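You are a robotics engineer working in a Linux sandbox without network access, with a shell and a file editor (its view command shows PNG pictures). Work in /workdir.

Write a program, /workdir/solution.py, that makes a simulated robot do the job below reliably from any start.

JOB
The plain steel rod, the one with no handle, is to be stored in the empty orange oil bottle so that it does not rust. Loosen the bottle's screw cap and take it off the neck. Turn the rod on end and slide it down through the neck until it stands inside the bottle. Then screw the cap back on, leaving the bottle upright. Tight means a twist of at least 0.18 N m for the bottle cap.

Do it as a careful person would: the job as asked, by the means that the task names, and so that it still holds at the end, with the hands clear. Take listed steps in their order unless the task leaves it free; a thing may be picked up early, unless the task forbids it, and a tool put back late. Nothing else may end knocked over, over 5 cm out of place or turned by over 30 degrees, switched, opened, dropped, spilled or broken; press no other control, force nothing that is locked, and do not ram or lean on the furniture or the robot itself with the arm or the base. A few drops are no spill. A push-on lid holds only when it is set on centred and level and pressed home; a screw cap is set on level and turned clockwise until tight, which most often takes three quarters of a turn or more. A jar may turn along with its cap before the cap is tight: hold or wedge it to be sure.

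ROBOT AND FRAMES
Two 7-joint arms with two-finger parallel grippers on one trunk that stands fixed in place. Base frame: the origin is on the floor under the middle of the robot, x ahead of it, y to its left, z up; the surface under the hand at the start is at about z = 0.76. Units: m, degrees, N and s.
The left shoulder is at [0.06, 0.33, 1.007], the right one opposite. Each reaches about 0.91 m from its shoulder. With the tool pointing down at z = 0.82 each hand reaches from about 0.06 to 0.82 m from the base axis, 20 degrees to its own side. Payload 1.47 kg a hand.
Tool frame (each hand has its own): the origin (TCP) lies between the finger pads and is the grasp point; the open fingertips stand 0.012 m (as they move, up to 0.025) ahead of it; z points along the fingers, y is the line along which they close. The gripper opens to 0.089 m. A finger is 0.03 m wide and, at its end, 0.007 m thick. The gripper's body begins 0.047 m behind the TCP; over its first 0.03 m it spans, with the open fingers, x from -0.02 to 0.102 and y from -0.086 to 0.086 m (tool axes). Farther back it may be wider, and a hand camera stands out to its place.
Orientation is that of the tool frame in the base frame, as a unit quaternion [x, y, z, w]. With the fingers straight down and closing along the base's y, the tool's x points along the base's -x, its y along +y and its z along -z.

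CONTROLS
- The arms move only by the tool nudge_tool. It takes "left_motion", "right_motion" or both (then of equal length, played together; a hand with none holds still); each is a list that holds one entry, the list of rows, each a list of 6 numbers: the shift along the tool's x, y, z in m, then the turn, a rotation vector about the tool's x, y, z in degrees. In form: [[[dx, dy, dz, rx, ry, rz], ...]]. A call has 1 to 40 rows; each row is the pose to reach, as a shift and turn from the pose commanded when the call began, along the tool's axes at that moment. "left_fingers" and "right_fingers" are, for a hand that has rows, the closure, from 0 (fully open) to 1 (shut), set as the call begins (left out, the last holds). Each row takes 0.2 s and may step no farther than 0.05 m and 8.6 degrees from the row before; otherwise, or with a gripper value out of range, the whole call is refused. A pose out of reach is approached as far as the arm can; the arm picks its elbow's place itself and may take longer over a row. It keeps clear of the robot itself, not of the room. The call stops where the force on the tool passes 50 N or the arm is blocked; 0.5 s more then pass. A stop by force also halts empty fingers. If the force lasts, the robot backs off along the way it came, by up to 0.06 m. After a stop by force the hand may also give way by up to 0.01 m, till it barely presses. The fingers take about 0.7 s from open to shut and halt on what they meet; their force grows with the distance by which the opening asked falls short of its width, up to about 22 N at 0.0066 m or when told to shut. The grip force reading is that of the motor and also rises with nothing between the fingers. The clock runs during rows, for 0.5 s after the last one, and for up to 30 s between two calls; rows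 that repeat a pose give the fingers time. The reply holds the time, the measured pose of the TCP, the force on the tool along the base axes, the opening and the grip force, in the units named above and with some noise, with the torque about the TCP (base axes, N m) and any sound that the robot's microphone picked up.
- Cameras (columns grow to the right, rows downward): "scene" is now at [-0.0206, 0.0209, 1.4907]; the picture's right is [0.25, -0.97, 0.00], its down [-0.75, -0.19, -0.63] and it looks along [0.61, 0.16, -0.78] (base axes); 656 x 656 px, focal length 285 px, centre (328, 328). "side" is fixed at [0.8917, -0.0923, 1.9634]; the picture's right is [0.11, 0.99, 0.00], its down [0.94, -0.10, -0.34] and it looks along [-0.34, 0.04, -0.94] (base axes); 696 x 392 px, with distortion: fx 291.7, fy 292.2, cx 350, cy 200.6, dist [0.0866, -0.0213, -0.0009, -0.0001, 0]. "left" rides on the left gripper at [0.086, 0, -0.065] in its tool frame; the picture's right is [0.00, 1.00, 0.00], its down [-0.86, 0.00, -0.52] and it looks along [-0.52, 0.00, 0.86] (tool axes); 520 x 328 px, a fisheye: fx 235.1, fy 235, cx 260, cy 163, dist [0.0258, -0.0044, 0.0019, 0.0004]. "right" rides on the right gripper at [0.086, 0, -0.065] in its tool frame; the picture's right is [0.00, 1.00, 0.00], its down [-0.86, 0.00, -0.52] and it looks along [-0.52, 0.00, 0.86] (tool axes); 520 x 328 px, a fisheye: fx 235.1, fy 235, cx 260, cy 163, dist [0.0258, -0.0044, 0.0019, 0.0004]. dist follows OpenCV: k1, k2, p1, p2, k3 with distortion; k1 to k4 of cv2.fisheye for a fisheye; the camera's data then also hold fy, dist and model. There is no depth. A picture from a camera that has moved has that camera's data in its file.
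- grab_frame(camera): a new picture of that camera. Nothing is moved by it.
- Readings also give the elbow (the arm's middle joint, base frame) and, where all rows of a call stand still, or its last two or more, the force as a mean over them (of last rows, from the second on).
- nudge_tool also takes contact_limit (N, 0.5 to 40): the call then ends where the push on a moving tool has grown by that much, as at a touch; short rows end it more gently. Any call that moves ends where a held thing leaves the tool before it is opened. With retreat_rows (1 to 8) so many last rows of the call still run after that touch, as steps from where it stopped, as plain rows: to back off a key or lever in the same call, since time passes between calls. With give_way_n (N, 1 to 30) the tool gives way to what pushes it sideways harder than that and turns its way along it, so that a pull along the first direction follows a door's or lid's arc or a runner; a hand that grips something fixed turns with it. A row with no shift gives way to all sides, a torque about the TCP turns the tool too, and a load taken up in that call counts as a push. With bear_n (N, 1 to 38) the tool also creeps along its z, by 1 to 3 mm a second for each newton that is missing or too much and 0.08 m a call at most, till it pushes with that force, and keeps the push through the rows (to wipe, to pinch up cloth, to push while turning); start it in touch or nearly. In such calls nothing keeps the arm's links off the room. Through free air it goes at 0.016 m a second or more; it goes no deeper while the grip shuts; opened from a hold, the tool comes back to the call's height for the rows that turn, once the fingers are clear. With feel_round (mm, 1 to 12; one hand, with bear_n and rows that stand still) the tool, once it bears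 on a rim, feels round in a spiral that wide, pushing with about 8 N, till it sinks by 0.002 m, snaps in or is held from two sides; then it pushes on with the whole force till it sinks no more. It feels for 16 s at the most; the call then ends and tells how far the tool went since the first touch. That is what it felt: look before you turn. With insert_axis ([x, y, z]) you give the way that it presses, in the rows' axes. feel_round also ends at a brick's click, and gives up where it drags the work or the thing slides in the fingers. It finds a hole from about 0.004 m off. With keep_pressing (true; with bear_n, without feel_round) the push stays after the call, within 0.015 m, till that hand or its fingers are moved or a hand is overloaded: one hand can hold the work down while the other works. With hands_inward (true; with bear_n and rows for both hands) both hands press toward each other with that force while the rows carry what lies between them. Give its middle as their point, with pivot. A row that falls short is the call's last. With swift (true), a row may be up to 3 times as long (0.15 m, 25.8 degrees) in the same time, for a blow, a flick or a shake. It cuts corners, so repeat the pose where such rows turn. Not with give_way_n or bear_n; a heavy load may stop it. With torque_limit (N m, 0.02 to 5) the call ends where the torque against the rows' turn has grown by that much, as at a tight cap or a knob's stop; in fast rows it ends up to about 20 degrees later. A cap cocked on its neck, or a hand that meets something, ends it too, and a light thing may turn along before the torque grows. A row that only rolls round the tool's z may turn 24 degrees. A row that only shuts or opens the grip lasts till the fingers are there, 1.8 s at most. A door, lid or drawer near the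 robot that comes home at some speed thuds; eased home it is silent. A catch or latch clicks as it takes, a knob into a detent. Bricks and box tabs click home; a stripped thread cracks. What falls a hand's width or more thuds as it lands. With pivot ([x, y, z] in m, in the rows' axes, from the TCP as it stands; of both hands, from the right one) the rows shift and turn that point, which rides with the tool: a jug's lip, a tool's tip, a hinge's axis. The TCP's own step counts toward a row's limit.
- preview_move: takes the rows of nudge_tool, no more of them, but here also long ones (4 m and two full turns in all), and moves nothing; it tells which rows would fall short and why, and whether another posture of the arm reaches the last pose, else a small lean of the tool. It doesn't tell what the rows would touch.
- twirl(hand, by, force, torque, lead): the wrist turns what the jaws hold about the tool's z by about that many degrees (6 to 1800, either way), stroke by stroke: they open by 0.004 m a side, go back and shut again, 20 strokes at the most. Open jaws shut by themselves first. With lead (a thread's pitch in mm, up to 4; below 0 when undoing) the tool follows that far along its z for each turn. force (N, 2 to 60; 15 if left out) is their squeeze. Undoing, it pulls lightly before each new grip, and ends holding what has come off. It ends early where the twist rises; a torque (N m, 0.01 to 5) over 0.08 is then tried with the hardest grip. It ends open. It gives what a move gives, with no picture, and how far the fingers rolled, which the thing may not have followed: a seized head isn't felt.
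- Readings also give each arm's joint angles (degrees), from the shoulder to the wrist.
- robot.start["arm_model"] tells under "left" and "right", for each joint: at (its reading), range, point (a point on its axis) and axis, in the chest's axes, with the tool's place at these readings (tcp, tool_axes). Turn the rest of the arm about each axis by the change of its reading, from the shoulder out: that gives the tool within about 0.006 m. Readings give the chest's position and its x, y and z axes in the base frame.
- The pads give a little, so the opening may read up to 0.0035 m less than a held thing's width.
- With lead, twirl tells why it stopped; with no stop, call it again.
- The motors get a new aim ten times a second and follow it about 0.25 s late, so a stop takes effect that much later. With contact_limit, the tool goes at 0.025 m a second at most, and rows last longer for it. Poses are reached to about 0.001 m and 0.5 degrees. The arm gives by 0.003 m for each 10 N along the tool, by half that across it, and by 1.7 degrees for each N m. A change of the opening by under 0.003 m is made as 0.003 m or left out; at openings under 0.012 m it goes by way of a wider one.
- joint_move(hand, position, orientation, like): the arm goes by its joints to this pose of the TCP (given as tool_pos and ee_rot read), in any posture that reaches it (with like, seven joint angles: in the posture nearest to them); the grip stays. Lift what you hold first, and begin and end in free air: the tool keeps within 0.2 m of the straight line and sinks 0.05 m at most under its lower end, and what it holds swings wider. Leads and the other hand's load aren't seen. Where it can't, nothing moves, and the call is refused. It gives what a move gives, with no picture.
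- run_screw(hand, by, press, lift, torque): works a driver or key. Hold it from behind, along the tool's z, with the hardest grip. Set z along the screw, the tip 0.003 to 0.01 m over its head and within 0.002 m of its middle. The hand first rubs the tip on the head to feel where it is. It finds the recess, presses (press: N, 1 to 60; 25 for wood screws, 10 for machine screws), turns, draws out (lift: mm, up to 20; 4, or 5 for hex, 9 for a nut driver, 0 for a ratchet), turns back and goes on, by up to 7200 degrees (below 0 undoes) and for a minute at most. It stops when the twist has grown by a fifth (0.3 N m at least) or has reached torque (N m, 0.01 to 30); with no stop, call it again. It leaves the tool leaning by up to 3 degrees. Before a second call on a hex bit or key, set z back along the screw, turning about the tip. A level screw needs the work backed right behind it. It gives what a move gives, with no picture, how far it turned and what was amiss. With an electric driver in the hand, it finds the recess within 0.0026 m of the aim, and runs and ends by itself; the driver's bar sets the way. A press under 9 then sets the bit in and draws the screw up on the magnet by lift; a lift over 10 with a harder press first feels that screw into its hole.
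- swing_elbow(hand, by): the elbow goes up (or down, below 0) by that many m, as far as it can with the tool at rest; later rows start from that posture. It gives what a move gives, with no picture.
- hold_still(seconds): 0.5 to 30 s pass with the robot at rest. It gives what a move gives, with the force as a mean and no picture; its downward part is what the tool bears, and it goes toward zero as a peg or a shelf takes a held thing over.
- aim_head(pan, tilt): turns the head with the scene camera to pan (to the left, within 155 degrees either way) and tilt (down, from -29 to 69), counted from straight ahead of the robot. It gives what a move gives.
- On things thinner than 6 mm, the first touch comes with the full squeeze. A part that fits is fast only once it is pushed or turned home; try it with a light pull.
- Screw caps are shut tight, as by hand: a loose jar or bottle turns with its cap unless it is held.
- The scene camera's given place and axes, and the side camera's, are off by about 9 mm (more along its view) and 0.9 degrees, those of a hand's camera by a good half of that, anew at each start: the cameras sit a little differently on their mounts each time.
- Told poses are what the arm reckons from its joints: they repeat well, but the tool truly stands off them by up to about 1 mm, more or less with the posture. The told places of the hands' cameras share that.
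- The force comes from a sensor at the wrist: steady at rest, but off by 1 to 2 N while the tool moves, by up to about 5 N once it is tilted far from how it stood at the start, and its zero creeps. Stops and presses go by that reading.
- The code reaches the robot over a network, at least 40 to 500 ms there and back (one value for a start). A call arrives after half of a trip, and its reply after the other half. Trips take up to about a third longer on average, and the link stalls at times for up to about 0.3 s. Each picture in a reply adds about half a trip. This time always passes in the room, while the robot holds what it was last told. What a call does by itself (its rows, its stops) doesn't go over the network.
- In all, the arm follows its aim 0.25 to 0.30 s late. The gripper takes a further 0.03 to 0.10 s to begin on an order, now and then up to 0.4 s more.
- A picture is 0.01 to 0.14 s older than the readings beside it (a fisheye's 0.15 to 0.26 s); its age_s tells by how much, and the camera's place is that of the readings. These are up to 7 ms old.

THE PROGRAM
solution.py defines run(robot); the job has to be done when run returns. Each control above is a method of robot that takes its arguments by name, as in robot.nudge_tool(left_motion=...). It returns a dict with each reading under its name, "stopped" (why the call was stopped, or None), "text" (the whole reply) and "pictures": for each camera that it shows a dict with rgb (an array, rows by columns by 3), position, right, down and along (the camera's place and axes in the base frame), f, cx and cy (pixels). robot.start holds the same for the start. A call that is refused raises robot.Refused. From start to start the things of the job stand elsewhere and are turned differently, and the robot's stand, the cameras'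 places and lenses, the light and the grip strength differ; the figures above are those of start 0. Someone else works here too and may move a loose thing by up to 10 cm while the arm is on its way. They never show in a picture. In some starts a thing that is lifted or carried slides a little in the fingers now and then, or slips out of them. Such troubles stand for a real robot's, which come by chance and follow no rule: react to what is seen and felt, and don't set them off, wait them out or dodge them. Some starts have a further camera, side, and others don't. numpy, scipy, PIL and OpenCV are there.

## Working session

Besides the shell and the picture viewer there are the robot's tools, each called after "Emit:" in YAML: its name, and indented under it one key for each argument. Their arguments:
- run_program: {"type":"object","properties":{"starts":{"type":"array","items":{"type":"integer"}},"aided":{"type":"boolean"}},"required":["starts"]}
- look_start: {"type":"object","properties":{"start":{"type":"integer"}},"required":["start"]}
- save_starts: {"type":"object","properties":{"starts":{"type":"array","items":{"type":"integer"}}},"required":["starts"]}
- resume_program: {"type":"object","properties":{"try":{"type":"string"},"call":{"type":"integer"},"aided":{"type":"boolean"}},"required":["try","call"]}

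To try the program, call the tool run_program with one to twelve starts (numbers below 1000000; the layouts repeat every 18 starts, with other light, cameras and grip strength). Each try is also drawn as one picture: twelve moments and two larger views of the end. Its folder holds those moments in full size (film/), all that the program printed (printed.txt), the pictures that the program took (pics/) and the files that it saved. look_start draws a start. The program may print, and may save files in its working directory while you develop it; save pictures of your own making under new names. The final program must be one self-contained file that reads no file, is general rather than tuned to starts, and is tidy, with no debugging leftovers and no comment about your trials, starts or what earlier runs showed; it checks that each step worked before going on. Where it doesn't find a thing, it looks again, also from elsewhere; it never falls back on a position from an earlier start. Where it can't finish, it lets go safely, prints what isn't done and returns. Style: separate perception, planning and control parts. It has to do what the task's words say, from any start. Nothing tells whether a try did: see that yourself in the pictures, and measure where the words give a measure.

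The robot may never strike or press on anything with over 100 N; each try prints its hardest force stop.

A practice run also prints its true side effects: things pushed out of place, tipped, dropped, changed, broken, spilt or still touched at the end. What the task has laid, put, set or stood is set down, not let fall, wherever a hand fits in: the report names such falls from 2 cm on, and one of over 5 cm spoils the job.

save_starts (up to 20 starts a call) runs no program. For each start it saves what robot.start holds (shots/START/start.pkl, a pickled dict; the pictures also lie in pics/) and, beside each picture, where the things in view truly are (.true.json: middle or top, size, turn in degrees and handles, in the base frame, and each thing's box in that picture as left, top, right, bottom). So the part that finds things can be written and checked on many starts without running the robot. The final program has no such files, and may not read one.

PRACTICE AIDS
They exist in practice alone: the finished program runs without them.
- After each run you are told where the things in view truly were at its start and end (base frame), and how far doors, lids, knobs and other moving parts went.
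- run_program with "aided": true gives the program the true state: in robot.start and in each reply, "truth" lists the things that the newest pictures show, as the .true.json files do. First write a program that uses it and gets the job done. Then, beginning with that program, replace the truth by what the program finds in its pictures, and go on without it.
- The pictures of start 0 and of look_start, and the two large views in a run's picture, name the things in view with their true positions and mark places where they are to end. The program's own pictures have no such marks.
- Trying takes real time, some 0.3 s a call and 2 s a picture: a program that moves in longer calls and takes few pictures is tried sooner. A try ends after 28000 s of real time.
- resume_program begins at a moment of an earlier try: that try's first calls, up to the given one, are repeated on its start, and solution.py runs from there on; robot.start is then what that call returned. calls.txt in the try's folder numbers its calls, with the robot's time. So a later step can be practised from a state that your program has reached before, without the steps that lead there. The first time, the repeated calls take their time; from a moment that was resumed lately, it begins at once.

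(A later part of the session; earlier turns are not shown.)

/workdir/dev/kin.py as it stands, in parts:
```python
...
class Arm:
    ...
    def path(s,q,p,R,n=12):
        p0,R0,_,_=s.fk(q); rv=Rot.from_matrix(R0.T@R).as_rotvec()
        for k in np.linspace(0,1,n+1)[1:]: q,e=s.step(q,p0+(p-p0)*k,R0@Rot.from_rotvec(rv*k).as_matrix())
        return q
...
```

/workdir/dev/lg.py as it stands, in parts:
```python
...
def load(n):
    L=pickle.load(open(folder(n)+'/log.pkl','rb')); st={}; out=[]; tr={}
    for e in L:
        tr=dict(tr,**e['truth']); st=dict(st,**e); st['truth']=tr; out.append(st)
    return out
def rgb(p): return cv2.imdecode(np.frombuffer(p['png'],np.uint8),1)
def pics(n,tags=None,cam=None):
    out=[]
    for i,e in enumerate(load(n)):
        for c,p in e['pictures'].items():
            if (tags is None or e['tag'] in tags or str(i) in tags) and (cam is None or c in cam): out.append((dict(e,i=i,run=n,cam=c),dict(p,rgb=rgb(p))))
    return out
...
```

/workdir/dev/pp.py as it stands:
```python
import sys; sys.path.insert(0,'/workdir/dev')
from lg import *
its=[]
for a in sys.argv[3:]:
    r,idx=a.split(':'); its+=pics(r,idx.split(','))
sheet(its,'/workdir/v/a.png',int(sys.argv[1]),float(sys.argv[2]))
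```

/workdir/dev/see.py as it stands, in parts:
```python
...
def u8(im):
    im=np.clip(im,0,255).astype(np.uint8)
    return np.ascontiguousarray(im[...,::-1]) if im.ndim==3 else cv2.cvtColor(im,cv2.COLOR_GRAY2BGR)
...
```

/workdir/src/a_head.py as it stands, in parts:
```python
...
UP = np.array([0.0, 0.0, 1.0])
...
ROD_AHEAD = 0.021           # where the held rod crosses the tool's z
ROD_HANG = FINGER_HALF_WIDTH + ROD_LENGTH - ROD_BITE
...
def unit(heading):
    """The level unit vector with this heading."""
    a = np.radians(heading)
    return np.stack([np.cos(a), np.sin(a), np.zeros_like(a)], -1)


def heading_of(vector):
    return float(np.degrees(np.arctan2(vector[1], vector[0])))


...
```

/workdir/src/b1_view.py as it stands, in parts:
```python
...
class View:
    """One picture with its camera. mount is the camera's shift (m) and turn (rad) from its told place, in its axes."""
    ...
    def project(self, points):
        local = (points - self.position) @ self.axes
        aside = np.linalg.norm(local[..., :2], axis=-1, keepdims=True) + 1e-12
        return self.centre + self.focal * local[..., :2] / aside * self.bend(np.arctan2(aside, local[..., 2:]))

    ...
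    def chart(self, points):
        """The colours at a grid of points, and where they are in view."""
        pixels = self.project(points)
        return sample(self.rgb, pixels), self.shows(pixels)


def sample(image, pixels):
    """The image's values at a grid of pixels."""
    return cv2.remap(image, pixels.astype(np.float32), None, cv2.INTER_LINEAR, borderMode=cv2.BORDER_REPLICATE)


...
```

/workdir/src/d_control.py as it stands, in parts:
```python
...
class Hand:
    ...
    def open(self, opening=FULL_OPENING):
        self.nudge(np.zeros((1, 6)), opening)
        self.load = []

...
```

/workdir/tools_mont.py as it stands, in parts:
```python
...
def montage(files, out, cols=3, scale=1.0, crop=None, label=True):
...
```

Emit:
run_program:
  starts: [7,8,9,10]
  aided: true

```text
start 7: the program ran to its end; ended at 1285 s after 650 calls; force stops 0; side effects: bottle orange/cap tipped; bottle orange/cap on the floor; picture: runs/019_start7/film.png
truly, at the start (base frame, m): oil bottle middle [0.388, -0.147, 0.865], turned 101.0 degrees; steel rod middle [0.278, -0.079, 0.765], turned -88.0 degrees; tool stand middle [0.957, -0.299, 0.786], turned 90.0 degrees; bottle cap middle [0.388, -0.147, 0.964], turned 101.0 degrees; spirit pad tin middle [0.562, 0.235, 0.769], turned 90.0 degrees; green battery middle [0.58, -0.148, 0.775], turned 95.0 degrees; tape roll middle [0.66, 0.185, 0.783], turned 90.0 degrees; insulating tape middle [0.555, 0.32, 0.769], turned 90.0 degrees; yellow screwdriver middle [0.65, -0.073, 0.767], turned 102.0 degrees
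truly, at the end (base frame, m): oil bottle middle [0.388, -0.147, 0.865], turned 101.0 degrees; steel rod middle [0.387, -0.159, 0.85], turned 82.0 degrees; tool stand middle [0.957, -0.299, 0.786], turned 90.0 degrees; insulating tape middle [0.555, 0.32, 0.769], turned 90.0 degrees; spirit pad tin middle [0.562, 0.235, 0.769], turned 90.0 degrees; black meter lead middle [0.649, -0.366, 0.773]; red meter lead middle [0.67, -0.435, 0.773]; fan rotor middle [0.696, 0.406, 0.777], turned 155.0 degrees
truly, parts that move: iron mains switch turns from -12 (shut) to 12 (open) degrees: -12 at the start, -12 to -12 on the way, -12 at the end; meter power key slides from 0 (shut) to 2 (open) mm: -0 at the start, -0 to -0 on the way, -0 at the end
While trying to put the rod in: the rod can't be brought in line with the mouth.
While trying to put the rod in: what the right hand held has slipped out.
While trying to screw the cap back on: what the left hand held has slipped out.
While trying to screw the cap back on: the cap is not seen on the bench.
While trying to screw the cap back on: the cap is not seen on the bench.
While trying to screw the cap back on: the cap is not seen on the bench.
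While trying to screw the cap back on: the cap is not seen on the bench.
While trying to screw the cap back on: the cap is not seen on the bench.
While trying to screw the cap back on: the cap is not seen on the bench.
While trying to screw the cap back on: the cap is not seen on the bench.
all(s,control,**k)
  File "solution.py", line 995, in call
    reply = getattr(self.robot, control)(**arguments)
  File "solution.py", line 1693, in f
    if len(T.log)>650: raise RuntimeError('dev call limit')
                       ^^^^^^^^^^^^^^^^^^^^^^^^^^^^^^^^^^^^
RuntimeError: dev call limit

start 8: the program ran to its end; ended at 672 s after 300 calls; force stops 0; side effects: none; picture: runs/019_start8/film.png
truly, at the start (base frame, m): oil bottle middle [0.285, -0.048, 0.865], turned -157.0 degrees; steel rod middle [0.4, -0.379, 0.765], turned -118.0 degrees; tool stand middle [0.907, -0.299, 0.786], turned 90.0 degrees; bottle cap middle [0.285, -0.048, 0.964], turned -157.0 degrees; glass fuse middle [0.55, 0.039, 0.763], turned 175.0 degrees; green battery middle [0.53, -0.148, 0.775], turned 95.0 degrees; yellow screwdriver middle [0.6, -0.073, 0.767], turned 102.0 degrees; spirit pad tin middle [0.512, 0.235, 0.769], turned 90.0 degrees; black meter lead middle [0.599, -0.366, 0.773]; tape roll middle [0.61, 0.185, 0.783], turned 90.0 degrees
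truly, at the end (base frame, m): oil bottle middle [0.287, -0.045, 0.865], turned -158.0 degrees; steel rod middle [0.299, -0.041, 0.85], turned -168.0 degrees; tool stand middle [0.907, -0.299, 0.786], turned 90.0 degrees; insulating tape middle [0.505, 0.32, 0.769], turned 90.0 degrees; black meter lead middle [0.599, -0.366, 0.773]; spirit pad tin middle [0.512, 0.235, 0.769], turned 90.0 degrees; red meter lead middle [0.62, -0.435, 0.773]; bottle cap middle [0.287, -0.045, 0.964], turned -76.0 degrees; fan rotor middle [0.646, 0.406, 0.777], turned 155.0 degrees; black meter plug middle [0.704, -0.404, 0.807], turned -72.0 degrees; red meter plug middle [0.712, -0.429, 0.807], turned -72.0 degrees; green battery middle [0.53, -0.148, 0.775], turned 95.0 degrees; tape roll middle [0.61, 0.185, 0.783], turned 90.0 degrees
truly, parts that move: iron mains switch turns from -12 (shut) to 12 (open) degrees: -12 at the start, -12 to -12 on the way, -12 at the end; meter power key slides from 0 (shut) to 2 (open) mm: -0 at the start, -0 to -0 on the way, -0 at the end
While trying to screw the cap back on: what the left hand held has slipped out.
While trying to screw the cap back on: the left hand has no free way.
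The rod is in the bottle, and the cap is tight.

start 9: the program ran to its end; ended at 654 s after 281 calls; force stops 0; side effects: none; picture: runs/019_start9/film.png
truly, at the start (base frame, m): oil bottle middle [0.319, 0.222, 0.865], turned -73.0 degrees; steel rod middle [0.412, -0.057, 0.765], turned 68.0 degrees; bottle orange top [0.319, 0.222, 0.764], turned -73.0 degrees; tool stand middle [1.029, -0.232, 0.786], turned 56.0 degrees; bottle cap middle [0.319, 0.222, 0.964], turned -73.0 degrees; black meter lead middle [0.649, -0.316, 0.773]; black meter plug middle [0.754, -0.354, 0.807], turned -72.0 degrees; red meter lead middle [0.67, -0.385, 0.773]; insulating tape middle [0.555, 0.37, 0.769], turned 90.0 degrees; hob lid middle [0.742, -0.314, 0.77], turned 113.0 degrees; black probe middle [0.757, -0.247, 0.771], turned 24.0 degrees; green battery middle [0.58, -0.099, 0.775], turned 95.0 degrees; red probe middle [0.757, -0.22, 0.771], turned 24.0 degrees; spirit pad tin middle [0.562, 0.285, 0.769], turned 90.0 degrees; multimeter middle [0.802, -0.352, 0.783], turned -72.0 degrees; small spanner middle [0.788, -0.279, 0.767], turned -155.0 degrees
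truly, at the end (base frame, m): oil bottle middle [0.319, 0.223, 0.865], turned -72.0 degrees; steel rod middle [0.324, 0.213, 0.85], turned 106.0 degrees; tool stand middle [1.029, -0.232, 0.786], turned 56.0 degrees; bottle cap middle [0.319, 0.223, 0.964], turned 44.0 degrees; insulating tape middle [0.555, 0.37, 0.769], turned 90.0 degrees; spirit pad tin middle [0.562, 0.285, 0.769], turned 90.0 degrees; black meter lead middle [0.649, -0.316, 0.773]; red meter lead middle [0.67, -0.385, 0.773]; fan rotor middle [0.696, 0.456, 0.777], turned 155.0 degrees
truly, parts that move: iron mains switch turns from -12 (shut) to 12 (open) degrees: -12 at the start, -12 to -12 on the way, -12 at the end; carton flap turns from 0 (shut) to 150 (open) degrees: -0 at the start, -0 to -0 on the way, -0 at the end
While trying to screw the cap back on: the cap sits askew in the fingers.
While trying to screw the cap back on: what the left hand held has slipped out.
The rod is in the bottle, and the cap is tight.

start 10: the program ran to its end; ended at 510 s after 218 calls; force stops 0; side effects: none; picture: runs/019_start10/film.png
truly, at the start (base frame, m): oil bottle middle [0.332, 0.145, 0.865], turned 11.0 degrees; steel rod middle [0.482, -0.055, 0.765], turned -8.0 degrees; tool stand middle [0.957, -0.299, 0.786], turned 90.0 degrees; bottle cap middle [0.332, 0.145, 0.964], turned 11.0 degrees; spirit pad tin middle [0.562, 0.235, 0.769], turned 90.0 degrees; insulating tape middle [0.555, 0.32, 0.769], turned 90.0 degrees; tape roll middle [0.66, 0.185, 0.783], turned 90.0 degrees
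truly, at the end (base frame, m): oil bottle middle [0.331, 0.147, 0.865], turned 11.0 degrees; steel rod middle [0.342, 0.153, 0.85], turned -156.0 degrees; tool stand middle [0.957, -0.299, 0.786], turned 90.0 degrees; bottle cap middle [0.331, 0.147, 0.964], turned 95.0 degrees; insulating tape middle [0.555, 0.32, 0.769], turned 90.0 degrees; spirit pad tin middle [0.562, 0.235, 0.769], turned 90.0 degrees; black meter lead middle [0.649, -0.366, 0.773]; red meter lead middle [0.67, -0.435, 0.773]; fan rotor middle [0.696, 0.406, 0.777], turned 155.0 degrees
truly, parts that move: iron mains switch turns from -12 (shut) to 12 (open) degrees: -12 at the start, -12 to -12 on the way, -12 at the end; meter power key slides from 0 (shut) to 2 (open) mm: -0 at the start, -0 to -0 on the way, -0 at the end
The rod is in the bottle, and the cap is tight.
```

```bash
cd /workdir && sed -n '/store_rod/,$p' runs/019_start7/log.txt | grep -v "refind_bottle\|search_cap\|find_cap: NONE" | cut -c1-260 | head -90
```

```text
[192] #85 store_rod
[214]      #95 align: [-0.0012  0.0094  0.004  -0.0029 -0.0119  0.0011] | align 1.00 
[214] #95 take_rod
[216] #96 approach_rod
[216] #96 reach_over_rod
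[222]      #100 find_rod: at [[0.276, 0.006], [0.28, -0.167]] err along 1.6 across 0.0 turn -0.5 | score 1.00 ends 1.72 widths 12.3 11.2 
[222]      #100 best_rod_end: 0 | 
[231]      #103 find_rod: at [[0.277, 0.005], [0.28, -0.168]] err along 2.1 across 0.0 turn -1.0 | score 1.00 ends 1.63 widths 11.4 10.6 
[236]      #106 find_rod: at [[0.275, 0.004], [0.279, -0.169]] err along 3.1 across -0.7 turn -0.7 | score 0.96 ends 1.35 widths 11.3 8.6 
[241]      feel right True short by [-0.2 -0.1  2.7] [0.  0.2 0.8]
[243]      shut right 0.0099 22.1
[246] #110 aim_rod
[259] #114 bottle_shift
[259]      #114 find_hanging_rod: (([ 0.3884, -0.1475,  1.1787]), ([-0.0088,  0.0151, -0.9998])) | hang 0.50 
[260] #116 bottle_shift
[260]      #116 find_hanging_rod: (([ 0.3886, -0.1484,  1.1785]), ([ 0.0044, -0.0075, -1.    ])) | hang 0.52 
[263] #119 bottle_shift
[263]      #119 find_hanging_rod: (([ 0.3877, -0.1469,  1.1781]), ([-0.011 ,  0.0189, -0.9998])) | hang 0.49 
[264] #121 bottle_shift
[264]      #121 find_hanging_rod: (([ 0.3894, -0.1483,  1.178 ]), ([ 0.0088, -0.0151, -0.9998])) | hang 0.50 
[266] FAIL in aim_rod the rod can't be brought in line with the mouth | cap {'centre': [0.381, 0.043, 0.77], 'yaw': 132.0, 'tilt': 0, 'foot_top_z': [0.76, 0.78], 'seen': 252.1} rod {'centre': [0.387, -0.144, 1.096], 'yaw': 124.0, 'tilt': 91, 'foot_top_z': [1.0
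[266] #122 let_go
[269] #124 lay_rod_down
[289]      feel right True short by [-0.3 -0.1  1.2] [0.1 0.5 0.6]
[305] #135 store_rod
[321]      #142 align: [-0.001   0.0101  0.0036 -0.002  -0.0119  0.0001] | align 1.00 
[321] #142 take_rod
[322] #143 approach_rod
[322] #143 reach_over_rod
[329]      #147 find_rod: at [[0.277, 0.005], [0.278, -0.168]] err along 1.6 across 0.5 turn -0.5 | score 0.99 ends 1.69 widths 13.1 12.0 
[329]      #147 best_rod_end: 0 | 
[338]      #150 find_rod: at [[0.277, 0.004], [0.277, -0.169]] err along 2.4 across 0.0 turn -1.0 | score 1.00 ends 1.41 widths 13.4 11.7 
[342]      #153 find_rod: at [[0.276, 0.002], [0.278, -0.171]] err along 4.6 across 0.1 turn -0.2 | score 0.98 ends 1.28 widths 11.0 8.7 
[348]      feel right True short by [-0.3  0.3  2.7] [0.  0.2 0.7]
[350]      shut right 0.0099 21.9
[352]    reply nudge_tool ['stopped in row 7 (right hand): the held thing left the tool; the commanded pose is now the measured ']
[352] FAIL in take_rod what the right hand held has slipped out | cap {'centre': [0.381, 0.043, 0.77], 'yaw': 132.0, 'tilt': 0, 'foot_top_z': [0.76, 0.78], 'seen': 352.2} rod {'centre': [0.276, -0.079, 0.765], 'yaw': -90.0, 'tilt': 1, 'foot_top_z': [0.759, 0.7
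[352] #157 let_go
[370] #165 store_rod
[388]      #174 align: [-0.0013  0.0095  0.004  -0.0029 -0.0116  0.0013] | align 1.00 
[388] #174 take_rod
[390] #175 approach_rod
[390] #175 reach_over_rod
[396]      #178 find_rod: at [[0.276, 0.006], [0.275, -0.167]] err along 1.7 across -0.3 turn -0.2 | score 1.00 ends 1.68 widths 13.0 12.4 
[396]      #178 best_rod_end: 0 | 
[406]      #181 find_rod: at [[0.277, 0.006], [0.274, -0.167]] err along 1.5 across -0.4 turn -0.8 | score 0.99 ends 1.56 widths 11.5 10.0 
[412]      #185 find_rod: at [[0.276, 0.004], [0.274, -0.169]] err along 4.0 across -1.1 turn -0.5 | score 0.88 ends 1.14 widths 11.0 8.9 
[418]      feel right True short by [0.5 0.3 2.6] [-0.4  0.1  0.8]
[420]      shut right 0.0099 22.1
[423] #189 aim_rod
[436] #193 bottle_shift
[436]      #193 find_hanging_rod: (([ 0.3884, -0.1467,  1.1787]), ([-0.0282,  0.0492, -0.9984])) | hang 0.53 
[437] #195 bottle_shift
[437]      #195 find_hanging_rod: (([ 0.3945, -0.1581,  1.1788]), ([-0.0348,  0.0605, -0.9976])) | hang 0.56 
[439] #197 bottle_shift
[439]      #197 find_hanging_rod: (([ 0.3859, -0.1438,  1.1779]), ([ 0.0196, -0.034 , -0.9992])) | hang 0.49 
[441] #199 bottle_shift
[441]      #199 find_hanging_rod: (([ 0.3841, -0.1396,  1.1775]), ([ 0.0152, -0.0265, -0.9995])) | hang 0.47 
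[441] #199 lower_rod
[449]      feel right False short by [ 0.1 -0.4  0.4] [-0.1 -2.9  0.4]
[449] #202 bottle_shift
[459]      feel right False short by [ 0.4 -0.5  0. ] [-0.2 -2.8  0.3]
[462] #206 close_bottle
[468] #208 is_capped
[475]      #211 find_mouth: err [-0.4  0. ] | rim 0.98 dr -0.11 hollow 0.40 
[475] #211 ready_cap
[483]      #215 find_cap: at [0.38  0.044 0.768] top [0. 0. 1.] err [-0.8  0.8 -1.8] tilt 0 | fits [1.05 0.27 0.26 0.32 0.49 0.37 0.48] hollow 1.00 
[483] #215 hold_bottle
[485]      #216 turn_for_hold: 0.0 | 
[501]      shut right 0.0735 22.2
[501] #225 take_cap
[506]      #229 find_cap: at [0.38  0.043 0.768] top [0. 0. 1.] err [-1.3  0.4 -1.8] tilt 0 | fits [1.04 0.48 0.27 0.2  0.24 0.51 0.45] hollow 1.01 
[511]      feel left False short by [ 0.4 -0.4 -0.2] [ 0.1 -0.2  0.4]
[512]      shut left 0.0339 22.1
[515] #233 seat_cap
[520]    reply nudge_tool ['heard: thud', 'stopped in row 21 (left hand): the held thing left the tool; the commanded pose is now the measured ']
[520] FAIL in seat_cap what the left hand held has slipped out | cap {'centre': [0.26, 0.162, 0.803], 'yaw': 168.0, 'tilt': 50, 'foot_top_z': [0.778, 0.827], 'seen': 520.5} rod {'centre': [0.387, -0.159, 0.85], 'yaw': 82.0, 'tilt': 97, 'foot_top_z': [0.764, 0.
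[520] #234 let_go
[522]    reply hold_still ['heard: thud']
[545] #244 close_bottle
[546] #245 is_capped
[554]      #249 find_mouth: err [-0.6  0.3] | rim 0.92 dr -0.12 hollow 0.39 
[554] #249 ready_cap
[604]      #280 plan_route: NONE | 
[617]      #286 plan_route: NONE | 
[617]      #286 plan_route: NONE | 
[632] #292 let_go
[650] #301 close_bottle
[651] #302 is_capped
[660]      #306 find_mouth: err [-0.3  0.2] | rim 0.88 dr -0.05 hollow 0.41 
```

```bash
cd /workdir && sed -n '/close_bottle/,$p' runs/019_start8/log.txt | grep -v "refind_bottle" | cut -c1-230 | head -90
```

```text
[292] #133 close_bottle
[300] #136 is_capped
[306]      #139 find_mouth: err [ 1.1 -0.6] | rim 0.94 dr 0.14 hollow 0.40 
[306] #139 ready_cap
[312]      #142 find_cap: at [0.381 0.093 0.769] top [0. 0. 1.] err [ 1.9  0.1 -0.7] tilt 0 | fits [1.05 0.22 0.3  0.49 0.46 0.5  0.32] hollow 1.02 
[312] #142 hold_bottle
[314]      #143 turn_for_hold: 0.0 | 
[332]      shut right 0.0739 21.7
[332] #154 take_cap
[347]      #159 find_cap: at [0.381 0.092 0.769] top [0. 0. 1.] err [ 1.6 -0.6 -0.6] tilt 0 | fits [1.05 0.25 0.23 0.26 0.56 0.58 0.57] hollow 1.00 
[352]      feel left False short by [-0.8  0.2  0.3] [ 0.4 -0.1  0. ]
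[354]      shut left 0.0336 22.4
[356] #163 seat_cap
[359]    reply nudge_tool ['stopped in row 9 (left hand): the held thing left the tool; the commanded pose is now the measured o']
[359] FAIL in seat_cap what the left hand held has slipped out | cap {'centre': [0.4, 0.053, 0.778], 'yaw': -145.0, 'tilt': 90, 'foot_top_z': [0.759, 0.796], 'seen': 359.3} rod {'centre': [0.294, -0.056, 0.85], 'yaw': 120.0, 'tilt
[359] #164 let_go
[386] #175 close_bottle
[388] #177 is_capped
[394]      #180 find_mouth: err [ 1.1 -0.9] | rim 1.00 dr 0.15 hollow 0.39 
[394] #180 ready_cap
[400]      #183 find_cap: at [0.401 0.053 0.778] top [ 0.57 -0.82 -0.  ] err [ 1.1  0.1 -0.3] tilt 90 | fits [0.36 0.23 0.28 0.21 0.75 0.95 0.81] hollow 1.02 
[405]      #186 find_cap: at [0.401 0.054 0.777] top [ 0.58 -0.81 -0.  ] err [ 0.6  0.9 -1.3] tilt 90 | fits [0.8  0.36 0.25 0.41 0.52 1.   0.92] hollow 0.99 
[405]      #186 parking_spot: [0.38   0.0928 0.76  ] | 
[405] #186 take_cap
[409]      #190 find_cap: at [0.401 0.054 0.777] top [ 0.58 -0.82 -0.  ] err [ 0.7  0.7 -0.9] tilt 90 | fits [0.54 0.38 0.34 0.48 0.59 0.96 0.93] hollow 0.98 
[414]      feel left False short by [-0.2  0.2 -0. ] [-1.6  0.2  0.5]
[416]      shut left 0.0349 21.2
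[418] #194 set_cap_down
[418]      #194 parking_spot: [0.38   0.0928 0.76  ] | 
[430]      feel left True short by [ 1.2  0.3 12.4] [ 4.5  0.9 -0.6]
[439]      #203 find_cap: at [0.379 0.096 0.769] top [0. 0. 1.] err [ 1.2 -0.3 -0.6] tilt 0 | fits [1.05 0.22 0.28 0.47 0.48 0.5  0.22] hollow 1.02 
[439] #203 hold_bottle
[441]      #204 turn_for_hold: 0.0 | 
[456]      shut right 0.0739 21.7
[456] #213 take_cap
[471]      #219 find_cap: at [0.379 0.095 0.769] top [0. 0. 1.] err [ 0.8 -0.5 -0.7] tilt 0 | fits [1.05 0.3  0.27 0.57 0.55 0.54 0.3 ] hollow 1.01 
[476]      feel left False short by [ 0.2 -0.1 -0.1] [0.2 0.  0.1]
[478]      shut left 0.0349 22.1
[481] #224 seat_cap
[494]      #228 fit_held_cap: Cap(middle=([0.0007, 0.    , 0.017 ]), top=([-0.0064,  0.    , -1.    ])) | held 1.00 
[494]      #228 find_mouth: err [ 1.4 -0.1] | rim 0.90 dr 0.06 hollow 0.37 
[500]      feel left True short by [-0.2 -0.3  2.4] [ 0.7 -0.4 -0.1]
[500] #230 release_top
[503] #232 tighten_cap
[503] #232 grip_top
[504]      #233 plan_route: NONE | 
[504] FAIL in grip_top the left hand has no free way | cap {'centre': [0.286, -0.046, 0.967], 'yaw': 132.0, 'tilt': 0, 'foot_top_z': [0.957, 0.977], 'seen': 504.2} rod {'centre': [0.294, -0.056, 0.85], 'yaw': 121.0, 'tilt': 98, 'f
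[504] #233 let_go
[539] #244 close_bottle
[540] #245 is_capped
[546]      #248 find_mouth: NONE | rim 0.44 dr 0.45 
[546] #248 hold_bottle
[548]      #249 turn_for_hold: 0.0 | 
[564]      shut right 0.0739 22.2
[564] #259 tighten_cap
[564] #259 grip_top
[566]      #260 plan_route: margin 0.44 len 1.20 | 
[593]      feel left False short by [-0.3  0.4  0.1] [ 0.6 -0.1  0.2]
[595]      shut left 0.0339 21.7
[601]       nudge_tool  None [  0.2882  -0.0465   0.9797 -20.1689  89.9398] [0.11 0.07 0.02] [ 2.1 -1.3  4.8]
[607]       nudge_tool  None [   0.2863   -0.0465    0.9783 -129.9448   89.6469] [0.06 0.18 0.01] [-1.4 -0.8  5.4]
[610]       nudge_tool  stopped in row 11 (left hand): the torque grew by the amount asked; the commanded pose is now the measured one [   0.2867   -0.0458    0.9781 -170.9383   89.6392] [-0.03  0.11 -0.19] [0.1 0.2 1.2]
[622]       twirl ['fingers rolled: 1.0', 'strokes: 2', 'stopped: the twist at the wrist rose to the torque asked for'] the twist at the wrist rose to the torque asked for [  0.2868  -0.0455   0.9781 176.1025  89.5495] [-0.02  0.1
[622] #271 release_top
[625]      #275 cap_height: 0.21390236813245989 | on neck 0.84 
[625] #275 release_bottle
[629] #277 put_bottle_back
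[638] #282 move_bottle
[638] #282 grip_top
[648]      feel left False short by [ 0.4 -0.   0. ] [0.5 0.  0.2]
[650]      shut left 0.0346 22.0
[659]      feel left False short by [0.3 0.6 1. ] [0.9 0.1 0.7]
[659] #292 release_top
```

```bash
cd /workdir && sed -n '/close_bottle/,$p' runs/019_start9/log.txt | grep -v "refind_bottle" | cut -c1-230 | head -70
```

```text
[325] #129 close_bottle
[333] #131 is_capped
[338]      #134 find_mouth: err [-0.  -1.2] | rim 0.94 dr -0.17 hollow 0.48 
[338] #134 ready_cap
[342]      #137 find_cap: at [0.38  0.413 0.77 ] top [0. 0. 1.] err [-0.8 -1.1 -0.5] tilt 0 | fits [1.05 0.25 0.21 0.25 0.45 0.44 0.45] hollow 1.01 
[342] #137 hold_bottle
[344]      #138 turn_for_hold: 0.0 | 
[362]      shut right 0.0736 27.3
[362] #148 take_cap
[366]      #152 find_cap: at [0.38  0.413 0.769] top [0. 0. 1.] err [-0.9 -0.7 -0.7] tilt 0 | fits [1.01 0.31 0.2  0.22 0.48 0.44 0.42] hollow 1.00 
[371]      feel left False short by [ 0.3 -0.5 -0.5] [0.  0.2 0.6]
[372]      shut left 0.0336 28.0
[374] #156 seat_cap
[388]      #160 fit_held_cap: NONE | held 0.00 
[388]      #160 find_mouth: err [0.4 0. ] | rim 0.96 dr -0.08 hollow 0.42 
[388] FAIL in seat_cap the cap sits askew in the fingers | cap {'centre': [0.318, 0.223, 1.041], 'yaw': 75.0, 'tilt': 0, 'foot_top_z': [1.031, 1.051], 'seen': 387.8} rod {'centre': [0.324, 0.212, 0.85], 'yaw': 105.0, 'tilt': 99, '
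[388] #160 let_go
[393] #163 set_cap_down
[393]      #163 parking_spot: [0.38   0.4128 0.76  ] | 
[405]      feel left True short by [ 0.5 -0.5  3.1] [-0.3  0.   1.4]
[428] #178 close_bottle
[430] #180 is_capped
[436]      #184 find_mouth: err [-0.1 -0.6] | rim 1.00 dr -0.16 hollow 0.47 
[436] #184 ready_cap
[442]      #188 find_cap: at [0.384 0.413 0.769] top [0. 0. 1.] err [ 0.5 -0.4 -1.3] tilt 0 | fits [1.03 0.4  0.46 0.24 0.23 0.27 0.46] hollow 1.02 
[442] #188 hold_bottle
[444]      #189 turn_for_hold: 0.0 | 
[461]      shut right 0.0739 27.6
[461] #198 take_cap
[464]      #202 find_cap: at [0.384 0.413 0.769] top [0. 0. 1.] err [ 0.6 -0.4 -1.2] tilt 0 | fits [1.02 0.43 0.48 0.26 0.21 0.24 0.47] hollow 0.93 
[469]      feel left False short by [ 0.1 -0.2  0.1] [-0.3  0.1  0.7]
[471]      shut left 0.0339 27.9
[473] #206 seat_cap
[478]    reply nudge_tool ['heard: thud', 'stopped in row 19 (left hand): the held thing left the tool; the commanded pose is now the measured ']
[478] FAIL in seat_cap what the left hand held has slipped out | cap {'centre': [0.391, 0.421, 0.776], 'yaw': 46.0, 'tilt': 5, 'foot_top_z': [0.764, 0.788], 'seen': 478.3} rod {'centre': [0.323, 0.212, 0.85], 'yaw': 107.0, 'tilt':
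[478] #207 let_go
[500] #218 close_bottle
[502] #219 is_capped
[507]      #223 find_mouth: err [-0.5 -1.1] | rim 0.98 dr -0.12 hollow 0.47 
[507] #223 ready_cap
[514]      #227 find_cap: at [0.388 0.441 0.768] top [0. 0. 1.] err [-0.9  1.5 -2.2] tilt 0 | fits [0.75 0.67 0.44 0.33 0.45 0.33 0.65] hollow 1.08 
[517]      #230 find_cap: at [0.388 0.439 0.77 ] top [0. 0. 1.] err [-0.7 -0.4 -0.5] tilt 0 | fits [1.05 0.21 0.26 0.36 0.43 0.41 0.28] hollow 1.02 
[517] #230 hold_bottle
[518]      #231 turn_for_hold: 0.0 | 
[537]      shut right 0.0736 27.6
[537] #241 take_cap
[541]      #245 find_cap: at [0.388 0.439 0.769] top [0. 0. 1.] err [-0.5 -0.2 -0.8] tilt 0 | fits [1.04 0.19 0.26 0.48 0.46 0.49 0.17] hollow 1.02 
[546]      feel left False short by [-0.3  0.1  0.2] [-0.1  0.   0.7]
[547]      shut left 0.0339 27.9
[549] #249 seat_cap
[563]      #253 fit_held_cap: Cap(middle=([-0.0015,  0.    ,  0.0145]), top=([ 0.0362,  0.    , -0.9993])) | held 0.79 
[563]      #253 find_mouth: err [-0.6  0. ] | rim 1.00 dr -0.07 hollow 0.30 
[568]      feel left True short by [-0.1 -0.2 10.1] [-0.3  0.3  1.1]
[573]    reply nudge_tool ['stopped in row 10 (left hand): it sank and bears again, or is held from two sides; the commanded pos']
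[573]       nudge_tool  stopped in row 10 (left hand): it sank and bears again, or is held from two sides; the commanded pose is now the measured one [  0.3185   0.2229   0.9766 179.7708  89.6562] [-0.06 -0.04  0.01] [-0.3  0.4  1
[573] #256 release_top
[576] #258 tighten_cap
[576] #258 grip_top
[577]      #259 plan_route: margin 0.44 len 1.50 | 
[606]      feel left False short by [0.6 0.3 0.9] [-0.2  0.2  0.8]
[607]      shut left 0.0336 27.9
[613]       nudge_tool  None [ 0.3188  0.2235  0.9807  9.9842 90.0199] [0.02 0.01 0.04] [ 1.5 -0.7  4.1]
[619]       nudge_tool  None [  0.3187   0.2233   0.9792 -99.9782  89.7508] [0.01 0.01 0.02] [-0.4 -1.5  4.9]
[622]       nudge_tool  stopped in row 11 (left hand): the torque grew by the amount asked; the commanded pose is now the measured one [   0.3185    0.2233    0.9787 -139.1429   89.9326] [ 0.06 -0.04 -0.15] [-0.3 -0.5  1.2]
[634]       twirl ['fingers rolled: 1.0', 'strokes: 2', 'stopped: the twist at the wrist rose to the torque asked for'] the twist at the wrist rose to the torque asked for [   0.3183    0.2234    0.9787 -149.6205   89.7788] [ 0.  
[634] #270 release_top
[638]      #274 cap_height: 0.2139569742393589 | on neck 0.82 
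[638] #274 release_bottle
[642] #276 put_bottle_back
```

```bash
cd /workdir && cat > /tmp/d.py <<'E'
import sys; sys.path.insert(0,'/workdir/dev')
from see import *
L=load('19_7')
for i in list(range(110,122))+list(range(189,200))+[232,233,234]:
    e=L[i]; print(i,e['call'],np.round(e['right_tool_pos' if i<230 else 'left_tool_pos'],4),{k:e['truth']['steel rod'][k] for k in('centre','yaw','tilt')})
P={e['i']:p for e,p in pics('19_7',None,['scene'])}
ims=[]
for b,ii,m in((95,(114,116,119,121),[-0.0012,0.0094,0.004,-0.0029,-0.0119,0.0011]),(174,(193,195,197,199),[-0.0013,0.0095,0.004,-0.0029,-0.0116,0.0013])):
  before=View(P[b],np.array(m))
  for i in ii:
    v=View(P[i],np.array(m)); e=L[i]; ax=Rotation.from_quat(e['right_ee_rot']).as_matrix(); g=np.array(e['right_tool_pos'])+ax[:,2]*ROD_AHEAD
    grid=g+np.arange(-.03,.0301,.0007)[None,:,None]*ax[:,2]-np.arange(-.02,.24,.0007)[:,None,None]*UP
    ch=np.abs(v.rgb/v.rgb.mean()-before.rgb/before.rgb.mean()).sum(-1); ch=np.tanh(ch/.5).astype(np.float32)
    ims.append(np.hstack([u8(v.chart(grid)[0]),u8(sample(ch,v.project(grid))*255)]))
montage(ims,'/workdir/v/a.png',8)
E
python3 /tmp/d.py
```

```text
110 nudge_tool [0.2768 0.0003 0.8442] {'centre': [0.278, -0.079, 0.824], 'yaw': -89.0, 'tilt': 1}
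111 nudge_tool [ 0.2851 -0.1815  1.0683] {'centre': [0.294, -0.214, 0.992], 'yaw': -77.0, 'tilt': 52}
112 nudge_tool [ 0.3987 -0.1635  1.1787] {'centre': [0.388, -0.145, 1.097], 'yaw': 124.0, 'tilt': 91}
113 nudge_tool [ 0.3982 -0.1644  1.1787] {'centre': [0.388, -0.146, 1.097], 'yaw': 124.0, 'tilt': 91}
114 grab_frame [ 0.3982 -0.1644  1.1787] {'centre': [0.388, -0.146, 1.097], 'yaw': 124.0, 'tilt': 91}
115 nudge_tool [ 0.3997 -0.1674  1.1785] {'centre': [0.389, -0.148, 1.096], 'yaw': 124.0, 'tilt': 91}
116 grab_frame [ 0.3997 -0.1674  1.1785] {'centre': [0.389, -0.148, 1.096], 'yaw': 124.0, 'tilt': 91}
117 nudge_tool [ 0.3982 -0.1632  1.1793] {'centre': [0.388, -0.144, 1.097], 'yaw': 124.0, 'tilt': 91}
118 nudge_tool [ 0.3978 -0.1642  1.1781] {'centre': [0.387, -0.145, 1.096], 'yaw': 124.0, 'tilt': 91}
119 grab_frame [ 0.3978 -0.1642  1.1781] {'centre': [0.387, -0.145, 1.096], 'yaw': 124.0, 'tilt': 91}
120 nudge_tool [ 0.4007 -0.1677  1.178 ] {'centre': [0.39, -0.149, 1.096], 'yaw': 125.0, 'tilt': 91}
121 grab_frame [ 0.4007 -0.1677  1.178 ] {'centre': [0.39, -0.149, 1.096], 'yaw': 124.0, 'tilt': 91}
189 nudge_tool [0.2768 0.0019 0.8443] {'centre': [0.276, -0.079, 0.823], 'yaw': -91.0, 'tilt': 2}
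190 nudge_tool [ 0.2852 -0.1819  1.0687] {'centre': [0.292, -0.212, 0.99], 'yaw': -79.0, 'tilt': 56}
191 nudge_tool [ 0.3974 -0.1639  1.1794] {'centre': [0.386, -0.142, 1.098], 'yaw': 117.0, 'tilt': 94}
192 nudge_tool [ 0.3986 -0.1645  1.1786] {'centre': [0.387, -0.142, 1.097], 'yaw': 117.0, 'tilt': 95}
193 grab_frame [ 0.3986 -0.1645  1.1786] {'centre': [0.387, -0.142, 1.097], 'yaw': 117.0, 'tilt': 95}
194 nudge_tool [ 0.404  -0.1746  1.1787] {'centre': [0.393, -0.152, 1.097], 'yaw': 117.0, 'tilt': 95}
195 grab_frame [ 0.404  -0.1746  1.1787] {'centre': [0.392, -0.152, 1.097], 'yaw': 117.0, 'tilt': 95}
196 nudge_tool [ 0.3969 -0.1628  1.1793] {'centre': [0.388, -0.146, 1.096], 'yaw': 154.0, 'tilt': 90}
197 grab_frame [ 0.3969 -0.1628  1.1793] {'centre': [0.388, -0.146, 1.096], 'yaw': 153.0, 'tilt': 90}
198 nudge_tool [ 0.3948 -0.1582  1.1789] {'centre': [0.386, -0.141, 1.096], 'yaw': 103.0, 'tilt': 90}
199 grab_frame [ 0.3948 -0.1582  1.1789] {'centre': [0.386, -0.141, 1.096], 'yaw': 105.0, 'tilt': 90}
232 nudge_tool [0.38   0.0429 0.7869] {'centre': [0.387, -0.159, 0.85], 'yaw': 82.0, 'tilt': 97}
233 nudge_tool [0.3797 0.0431 0.8268] {'centre': [0.387, -0.159, 0.85], 'yaw': 82.0, 'tilt': 97}
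234 nudge_tool [ 0.3842 -0.0082  1.072 ] {'centre': [0.387, -0.159, 0.85], 'yaw': 82.0, 'tilt': 97}
```

View /workdir/v/a.png

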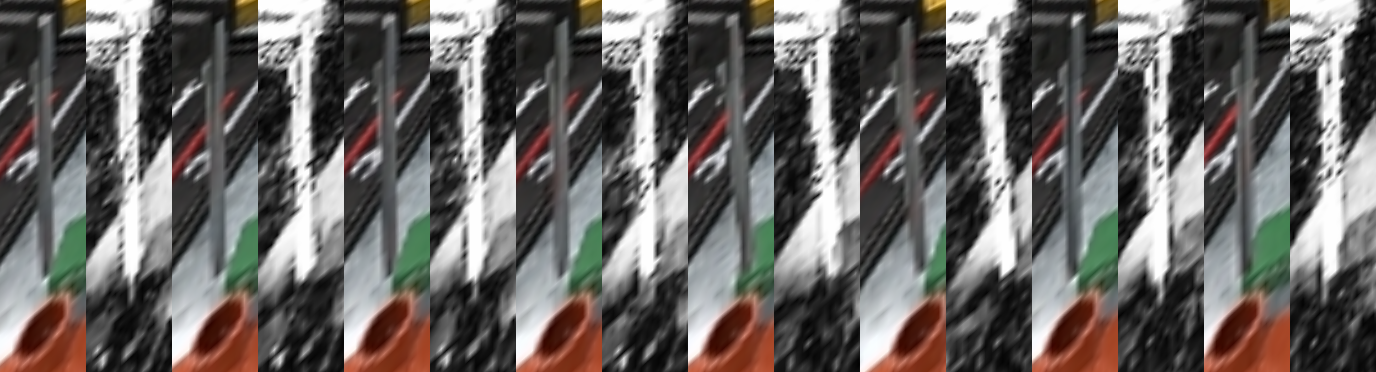

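```bash
cd /workdir && cat > dev/t_hang2.py <<'E'
import sys,re; sys.path.insert(0,'/workdir/dev')
import see
from see import *
S=[]
for f in sorted(glob.glob('/workdir/runs/0*/log.txt')):
    d=f.split('/')[-2]; r='%d_%s'%(int(d[:3]),d.split('start')[1]); P=None
    for l in open(f):
        m=re.search(r'#(\d+) align: \[(.*?)\]',l)
        if m: b=int(m[1]); mt=np.array(m[2].split(),float)
        m=re.search(r'#(\d+) find_hanging_rod',l)
        if m:
            P=P or {e['i']:(e,p) for e,p in pics(r,None,['scene'])}; e,p=P[int(m[1])]
            if 'steel rod' in e['truth']: S.append((r,e,View(p,mt),View(P[b][1],mt)))
def ev(f,show=False):
    R=[]
    for r,e,v,b in S:
        ax=Rotation.from_quat(e['right_ee_rot']).as_matrix(); ah=unit(heading_of(ax[:,2])); t=e['truth']['steel rod']
        o=f(v,b,np.array(e['right_tool_pos'])+ax[:,2]*ROD_AHEAD,ah,ROD_HANG)
        g,d=o; c=g+d*(g[2]-t['centre'][2]); lean=np.sin(np.radians(t['tilt']-90))*(unit(float(t['yaw']))@ah)
        R.append([1000*(c-t['centre'])@ah,np.degrees(d@ah-lean),1000*((c-t['centre'])@ah+(d@ah-lean)*.09)])
        if show: print(r,e['i'],t['tilt'],np.round(R[-1],1))
    R=np.array(R); print(len(R),'mean',R.mean(0).round(2),'sd',R.std(0).round(2),'max',np.abs(R).max(0).round(1))
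E
cat > /tmp/d.py <<'E'
import sys; sys.path.insert(0,'/workdir/dev')
from t_hang2 import *
ev(find_hanging_rod)
def mk(off,k,sc,sig,fl):
  def f(view,before,grip,ahead,length):
    change=np.log((view.rgb+off)/(before.rgb+off))
    if k: change=change-ndimage.median_filter(change,(1,k,1))
    else: change-=np.median(change)
    change=np.tanh(np.abs(change).mean(-1)/sc).astype(np.float32)
    offsets, leans = np.arange(-0.024, 0.0241, 0.0005), np.radians(np.arange(-16, 16.1, 0.25))
    downs = np.sin(leans)[:, None] * ahead - np.cos(leans)[:, None] * UP
    depths = np.linspace(0.03, length - 0.008, 30)
    cover = np.array([sample(change, view.project(grip + offsets[:, None, None] * ahead + depths[:, None] * down)).mean(1) for down in downs])
    cover = ndimage.gaussian_filter1d(cover, sig, axis=1)
    score = cover[:, fl:-fl] - 0.5 * (cover[:, :-2*fl] + cover[:, 2*fl:])
    lean, offset = np.unravel_index(score.argmax(), score.shape); SC.append(score.max())
    return (grip + offsets[fl + offset] * ahead, downs[lean])
  return f
for a in[(30,0,.3,4,24),(30,25,.3,4,24),(30,25,.15,4,24),(30,25,.15,6,24),(60,25,.15,6,24),(30,25,.15,8,24)]:
    SC=[]; print(a); ev(mk(*a)); print(np.percentile(SC,[0,10,50]).round(2))
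E
python3 /tmp/d.py
```

```text
24 mean [-0.16  0.05 -0.08] sd [0.94 1.57 2.45] max [2.3 4.5 6.2]
(30, 0, 0.3, 4, 24)
24 mean [0.   0.13 0.21] sd [1.07 1.34 2.06] max [2.3 3.7 5. ]
[0.55 0.57 0.61]
(30, 25, 0.3, 4, 24)
24 mean [0.11 0.22 0.46] sd [1.19 1.34 2.21] max [2.3 3.2 4.9]
[0.58 0.62 0.69]
(30, 25, 0.15, 4, 24)
24 mean [0.01 0.33 0.53] sd [1.17 1.31 2.29] max [2.1 3.2 5.1]
[0.59 0.63 0.7 ]
(30, 25, 0.15, 6, 24)
24 mean [-0.04  0.31  0.44] sd [1.11 1.37 2.47] max [2.3 3.5 6.1]
[0.54 0.57 0.63]
(60, 25, 0.15, 6, 24)
24 mean [-0.01  0.34  0.51] sd [1.02 1.39 2.4 ] max [2.  3.5 5.6]
[0.55 0.59 0.64]
(30, 25, 0.15, 8, 24)
24 mean [-0.09  0.32  0.41] sd [1.09 1.4  2.51] max [2.3 3.5 6.4]
[0.46 0.49 0.54]
```

```bash
cd /workdir && sed -i '/^for a in/,$d' /tmp/d.py && cat >> /tmp/d.py <<'E'
SC=[]
f=mk(30,25,.3,4,24)
for r,e,v,b in S:
    ax=Rotation.from_quat(e['right_ee_rot']).as_matrix(); ah=unit(heading_of(ax[:,2])); t=e['truth']['steel rod']; g0=np.array(e['right_tool_pos'])+ax[:,2]*ROD_AHEAD
    o=[ff(v,b,g0,ah,ROD_HANG) for ff in(find_hanging_rod,f)]
    print(r,e['i'],'h%.0f'%heading_of(ah),'yaw',t['yaw'],'tilt',t['tilt'],'true c %.1f'%(1000*(t['centre']-g0)@ah),*['| g %.1f lean %.2f c %.1f'%(1000*(g-g0)@ah,np.degrees(d@ah),1000*(g+d*.0815-g0)@ah) for g,d in o])
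E
python3 /tmp/d.py
```

```text
24 mean [-0.16  0.05 -0.08] sd [0.94 1.57 2.45] max [2.3 4.5 6.2]
14_3 188 h75 yaw -121.0 tilt 90 true c 1.6 | g 4.5 lean -0.75 c 3.4 | g 5.0 lean -0.75 c 3.9
14_3 190 h75 yaw -121.0 tilt 90 true c 2.0 | g 4.0 lean 0.00 c 4.0 | g 5.5 lean -1.00 c 4.1
15_0 197 h120 yaw 120.0 tilt 92 true c 1.7 | g -0.5 lean 2.00 c 2.3 | g -1.0 lean 2.50 c 2.6
15_0 199 h120 yaw 120.0 tilt 92 true c 2.2 | g -1.0 lean 2.50 c 2.6 | g -1.0 lean 2.50 c 2.6
15_2 155 h120 yaw -63.0 tilt 90 true c 4.3 | g -3.0 lean 4.50 c 3.4 | g -1.5 lean 3.25 c 3.1
15_2 157 h120 yaw 121.0 tilt 90 true c -1.4 | g -2.0 lean 0.00 c -2.0 | g -0.5 lean -1.75 c -3.0
15_2 159 h120 yaw 121.0 tilt 90 true c -2.1 | g -1.5 lean -0.50 c -2.2 | g 0.5 lean -2.25 c -2.7
15_4 149 h105 yaw -70.0 tilt 92 true c 4.0 | g 1.0 lean 1.50 c 3.1 | g 1.0 lean 1.25 c 2.8
15_4 151 h105 yaw -70.0 tilt 92 true c 3.2 | g 2.0 lean 0.75 c 3.1 | g 2.0 lean 1.00 c 3.4
15_5 114 h75 yaw 64.0 tilt 91 true c -0.4 | g -1.5 lean 1.00 c -0.1 | g -1.0 lean 0.00 c -1.0
16_5 141 h74 yaw 140.0 tilt 90 true c -0.7 | g -2.5 lean 0.50 c -1.8 | g -3.0 lean 0.75 c -1.9
16_6 128 h75 yaw 16.0 tilt 90 true c -0.4 | g -3.0 lean 0.25 c -2.6 | g -3.0 lean 0.25 c -2.6
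16_6 130 h75 yaw 14.0 tilt 90 true c -0.9 | g -3.5 lean 0.50 c -2.8 | g -3.0 lean 0.25 c -2.6
19_10 134 h120 yaw 137.0 tilt 90 true c -1.1 | g 0.0 lean -0.25 c -0.4 | g 0.0 lean 0.25 c 0.4
19_7 114 h120 yaw 124.0 tilt 91 true c 0.0 | g -1.5 lean 1.25 c 0.3 | g -1.0 lean 1.25 c 0.8
19_7 116 h120 yaw 124.0 tilt 91 true c 1.1 | g 1.0 lean -0.50 c 0.3 | g -0.5 lean 1.25 c 1.3
19_7 119 h120 yaw 124.0 tilt 91 true c 1.0 | g -1.0 lean 1.25 c 0.8 | g 0.5 lean 0.50 c 1.2
19_7 121 h120 yaw 124.0 tilt 91 true c 0.5 | g 1.5 lean -1.00 c 0.1 | g -0.5 lean 1.25 c 1.3
19_7 193 h120 yaw 117.0 tilt 95 true c 4.3 | g -0.5 lean 3.25 c 4.1 | g -1.0 lean 4.00 c 4.7
19_7 195 h120 yaw 117.0 tilt 95 true c 4.6 | g -1.5 lean 3.75 c 3.8 | g -3.5 lean 5.74 c 4.7
19_7 197 h120 yaw 153.0 tilt 90 true c -2.0 | g 1.0 lean -2.00 c -1.8 | g 0.0 lean -0.50 c -0.7
19_7 199 h120 yaw 105.0 tilt 90 true c -1.7 | g 0.0 lean -1.25 c -1.8 | g -0.5 lean -0.25 c -0.9
19_8 126 h120 yaw 101.0 tilt 91 true c 0.7 | g 1.0 lean 0.00 c 1.0 | g 0.5 lean 1.25 c 2.3
19_9 122 h105 yaw 104.0 tilt 90 true c -0.9 | g -1.0 lean 0.25 c -0.6 | g -1.5 lean 0.50 c -0.8
```

```bash
cd /workdir && python3 dev/pp.py 3 1 19_9:160,253 19_8:228 16_6:168 16_5:183 15_0:283; grep -h "fit_held_cap" runs/01*/log.txt | cut -c1-150
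```

```text
[567]      #283 fit_held_cap: Cap(middle=([-0.0002,  0.    ,  0.0185]), top=([ 0.0435,  0.    , -0.9991])) | held 0.81 
[446]      #199 fit_held_cap: Cap(middle=([-0.0001,  0.    ,  0.0174]), top=([-0.0431,  0.    , -0.9991])) | held 0.79 
[417]      #183 fit_held_cap: Cap(middle=([0.0008, 0.    , 0.0181]), top=([ 0.0142,  0.    , -0.9999])) | held 0.85 
[414]      #168 fit_held_cap: Cap(middle=([-0.0001,  0.    ,  0.0187]), top=([ 0.01  ,  0.    , -0.9999])) | held 0.86 
[381]      #172 fit_held_cap: Cap(middle=([0.    , 0.    , 0.0184]), top=([ 0.0126,  0.    , -0.9999])) | held 0.98 
[494]      #228 fit_held_cap: Cap(middle=([0.0007, 0.    , 0.017 ]), top=([-0.0064,  0.    , -1.    ])) | held 1.00 
[388]      #160 fit_held_cap: NONE | held 0.00 
[563]      #253 fit_held_cap: Cap(middle=([-0.0015,  0.    ,  0.0145]), top=([ 0.0362,  0.    , -0.9993])) | held 0.79 
```

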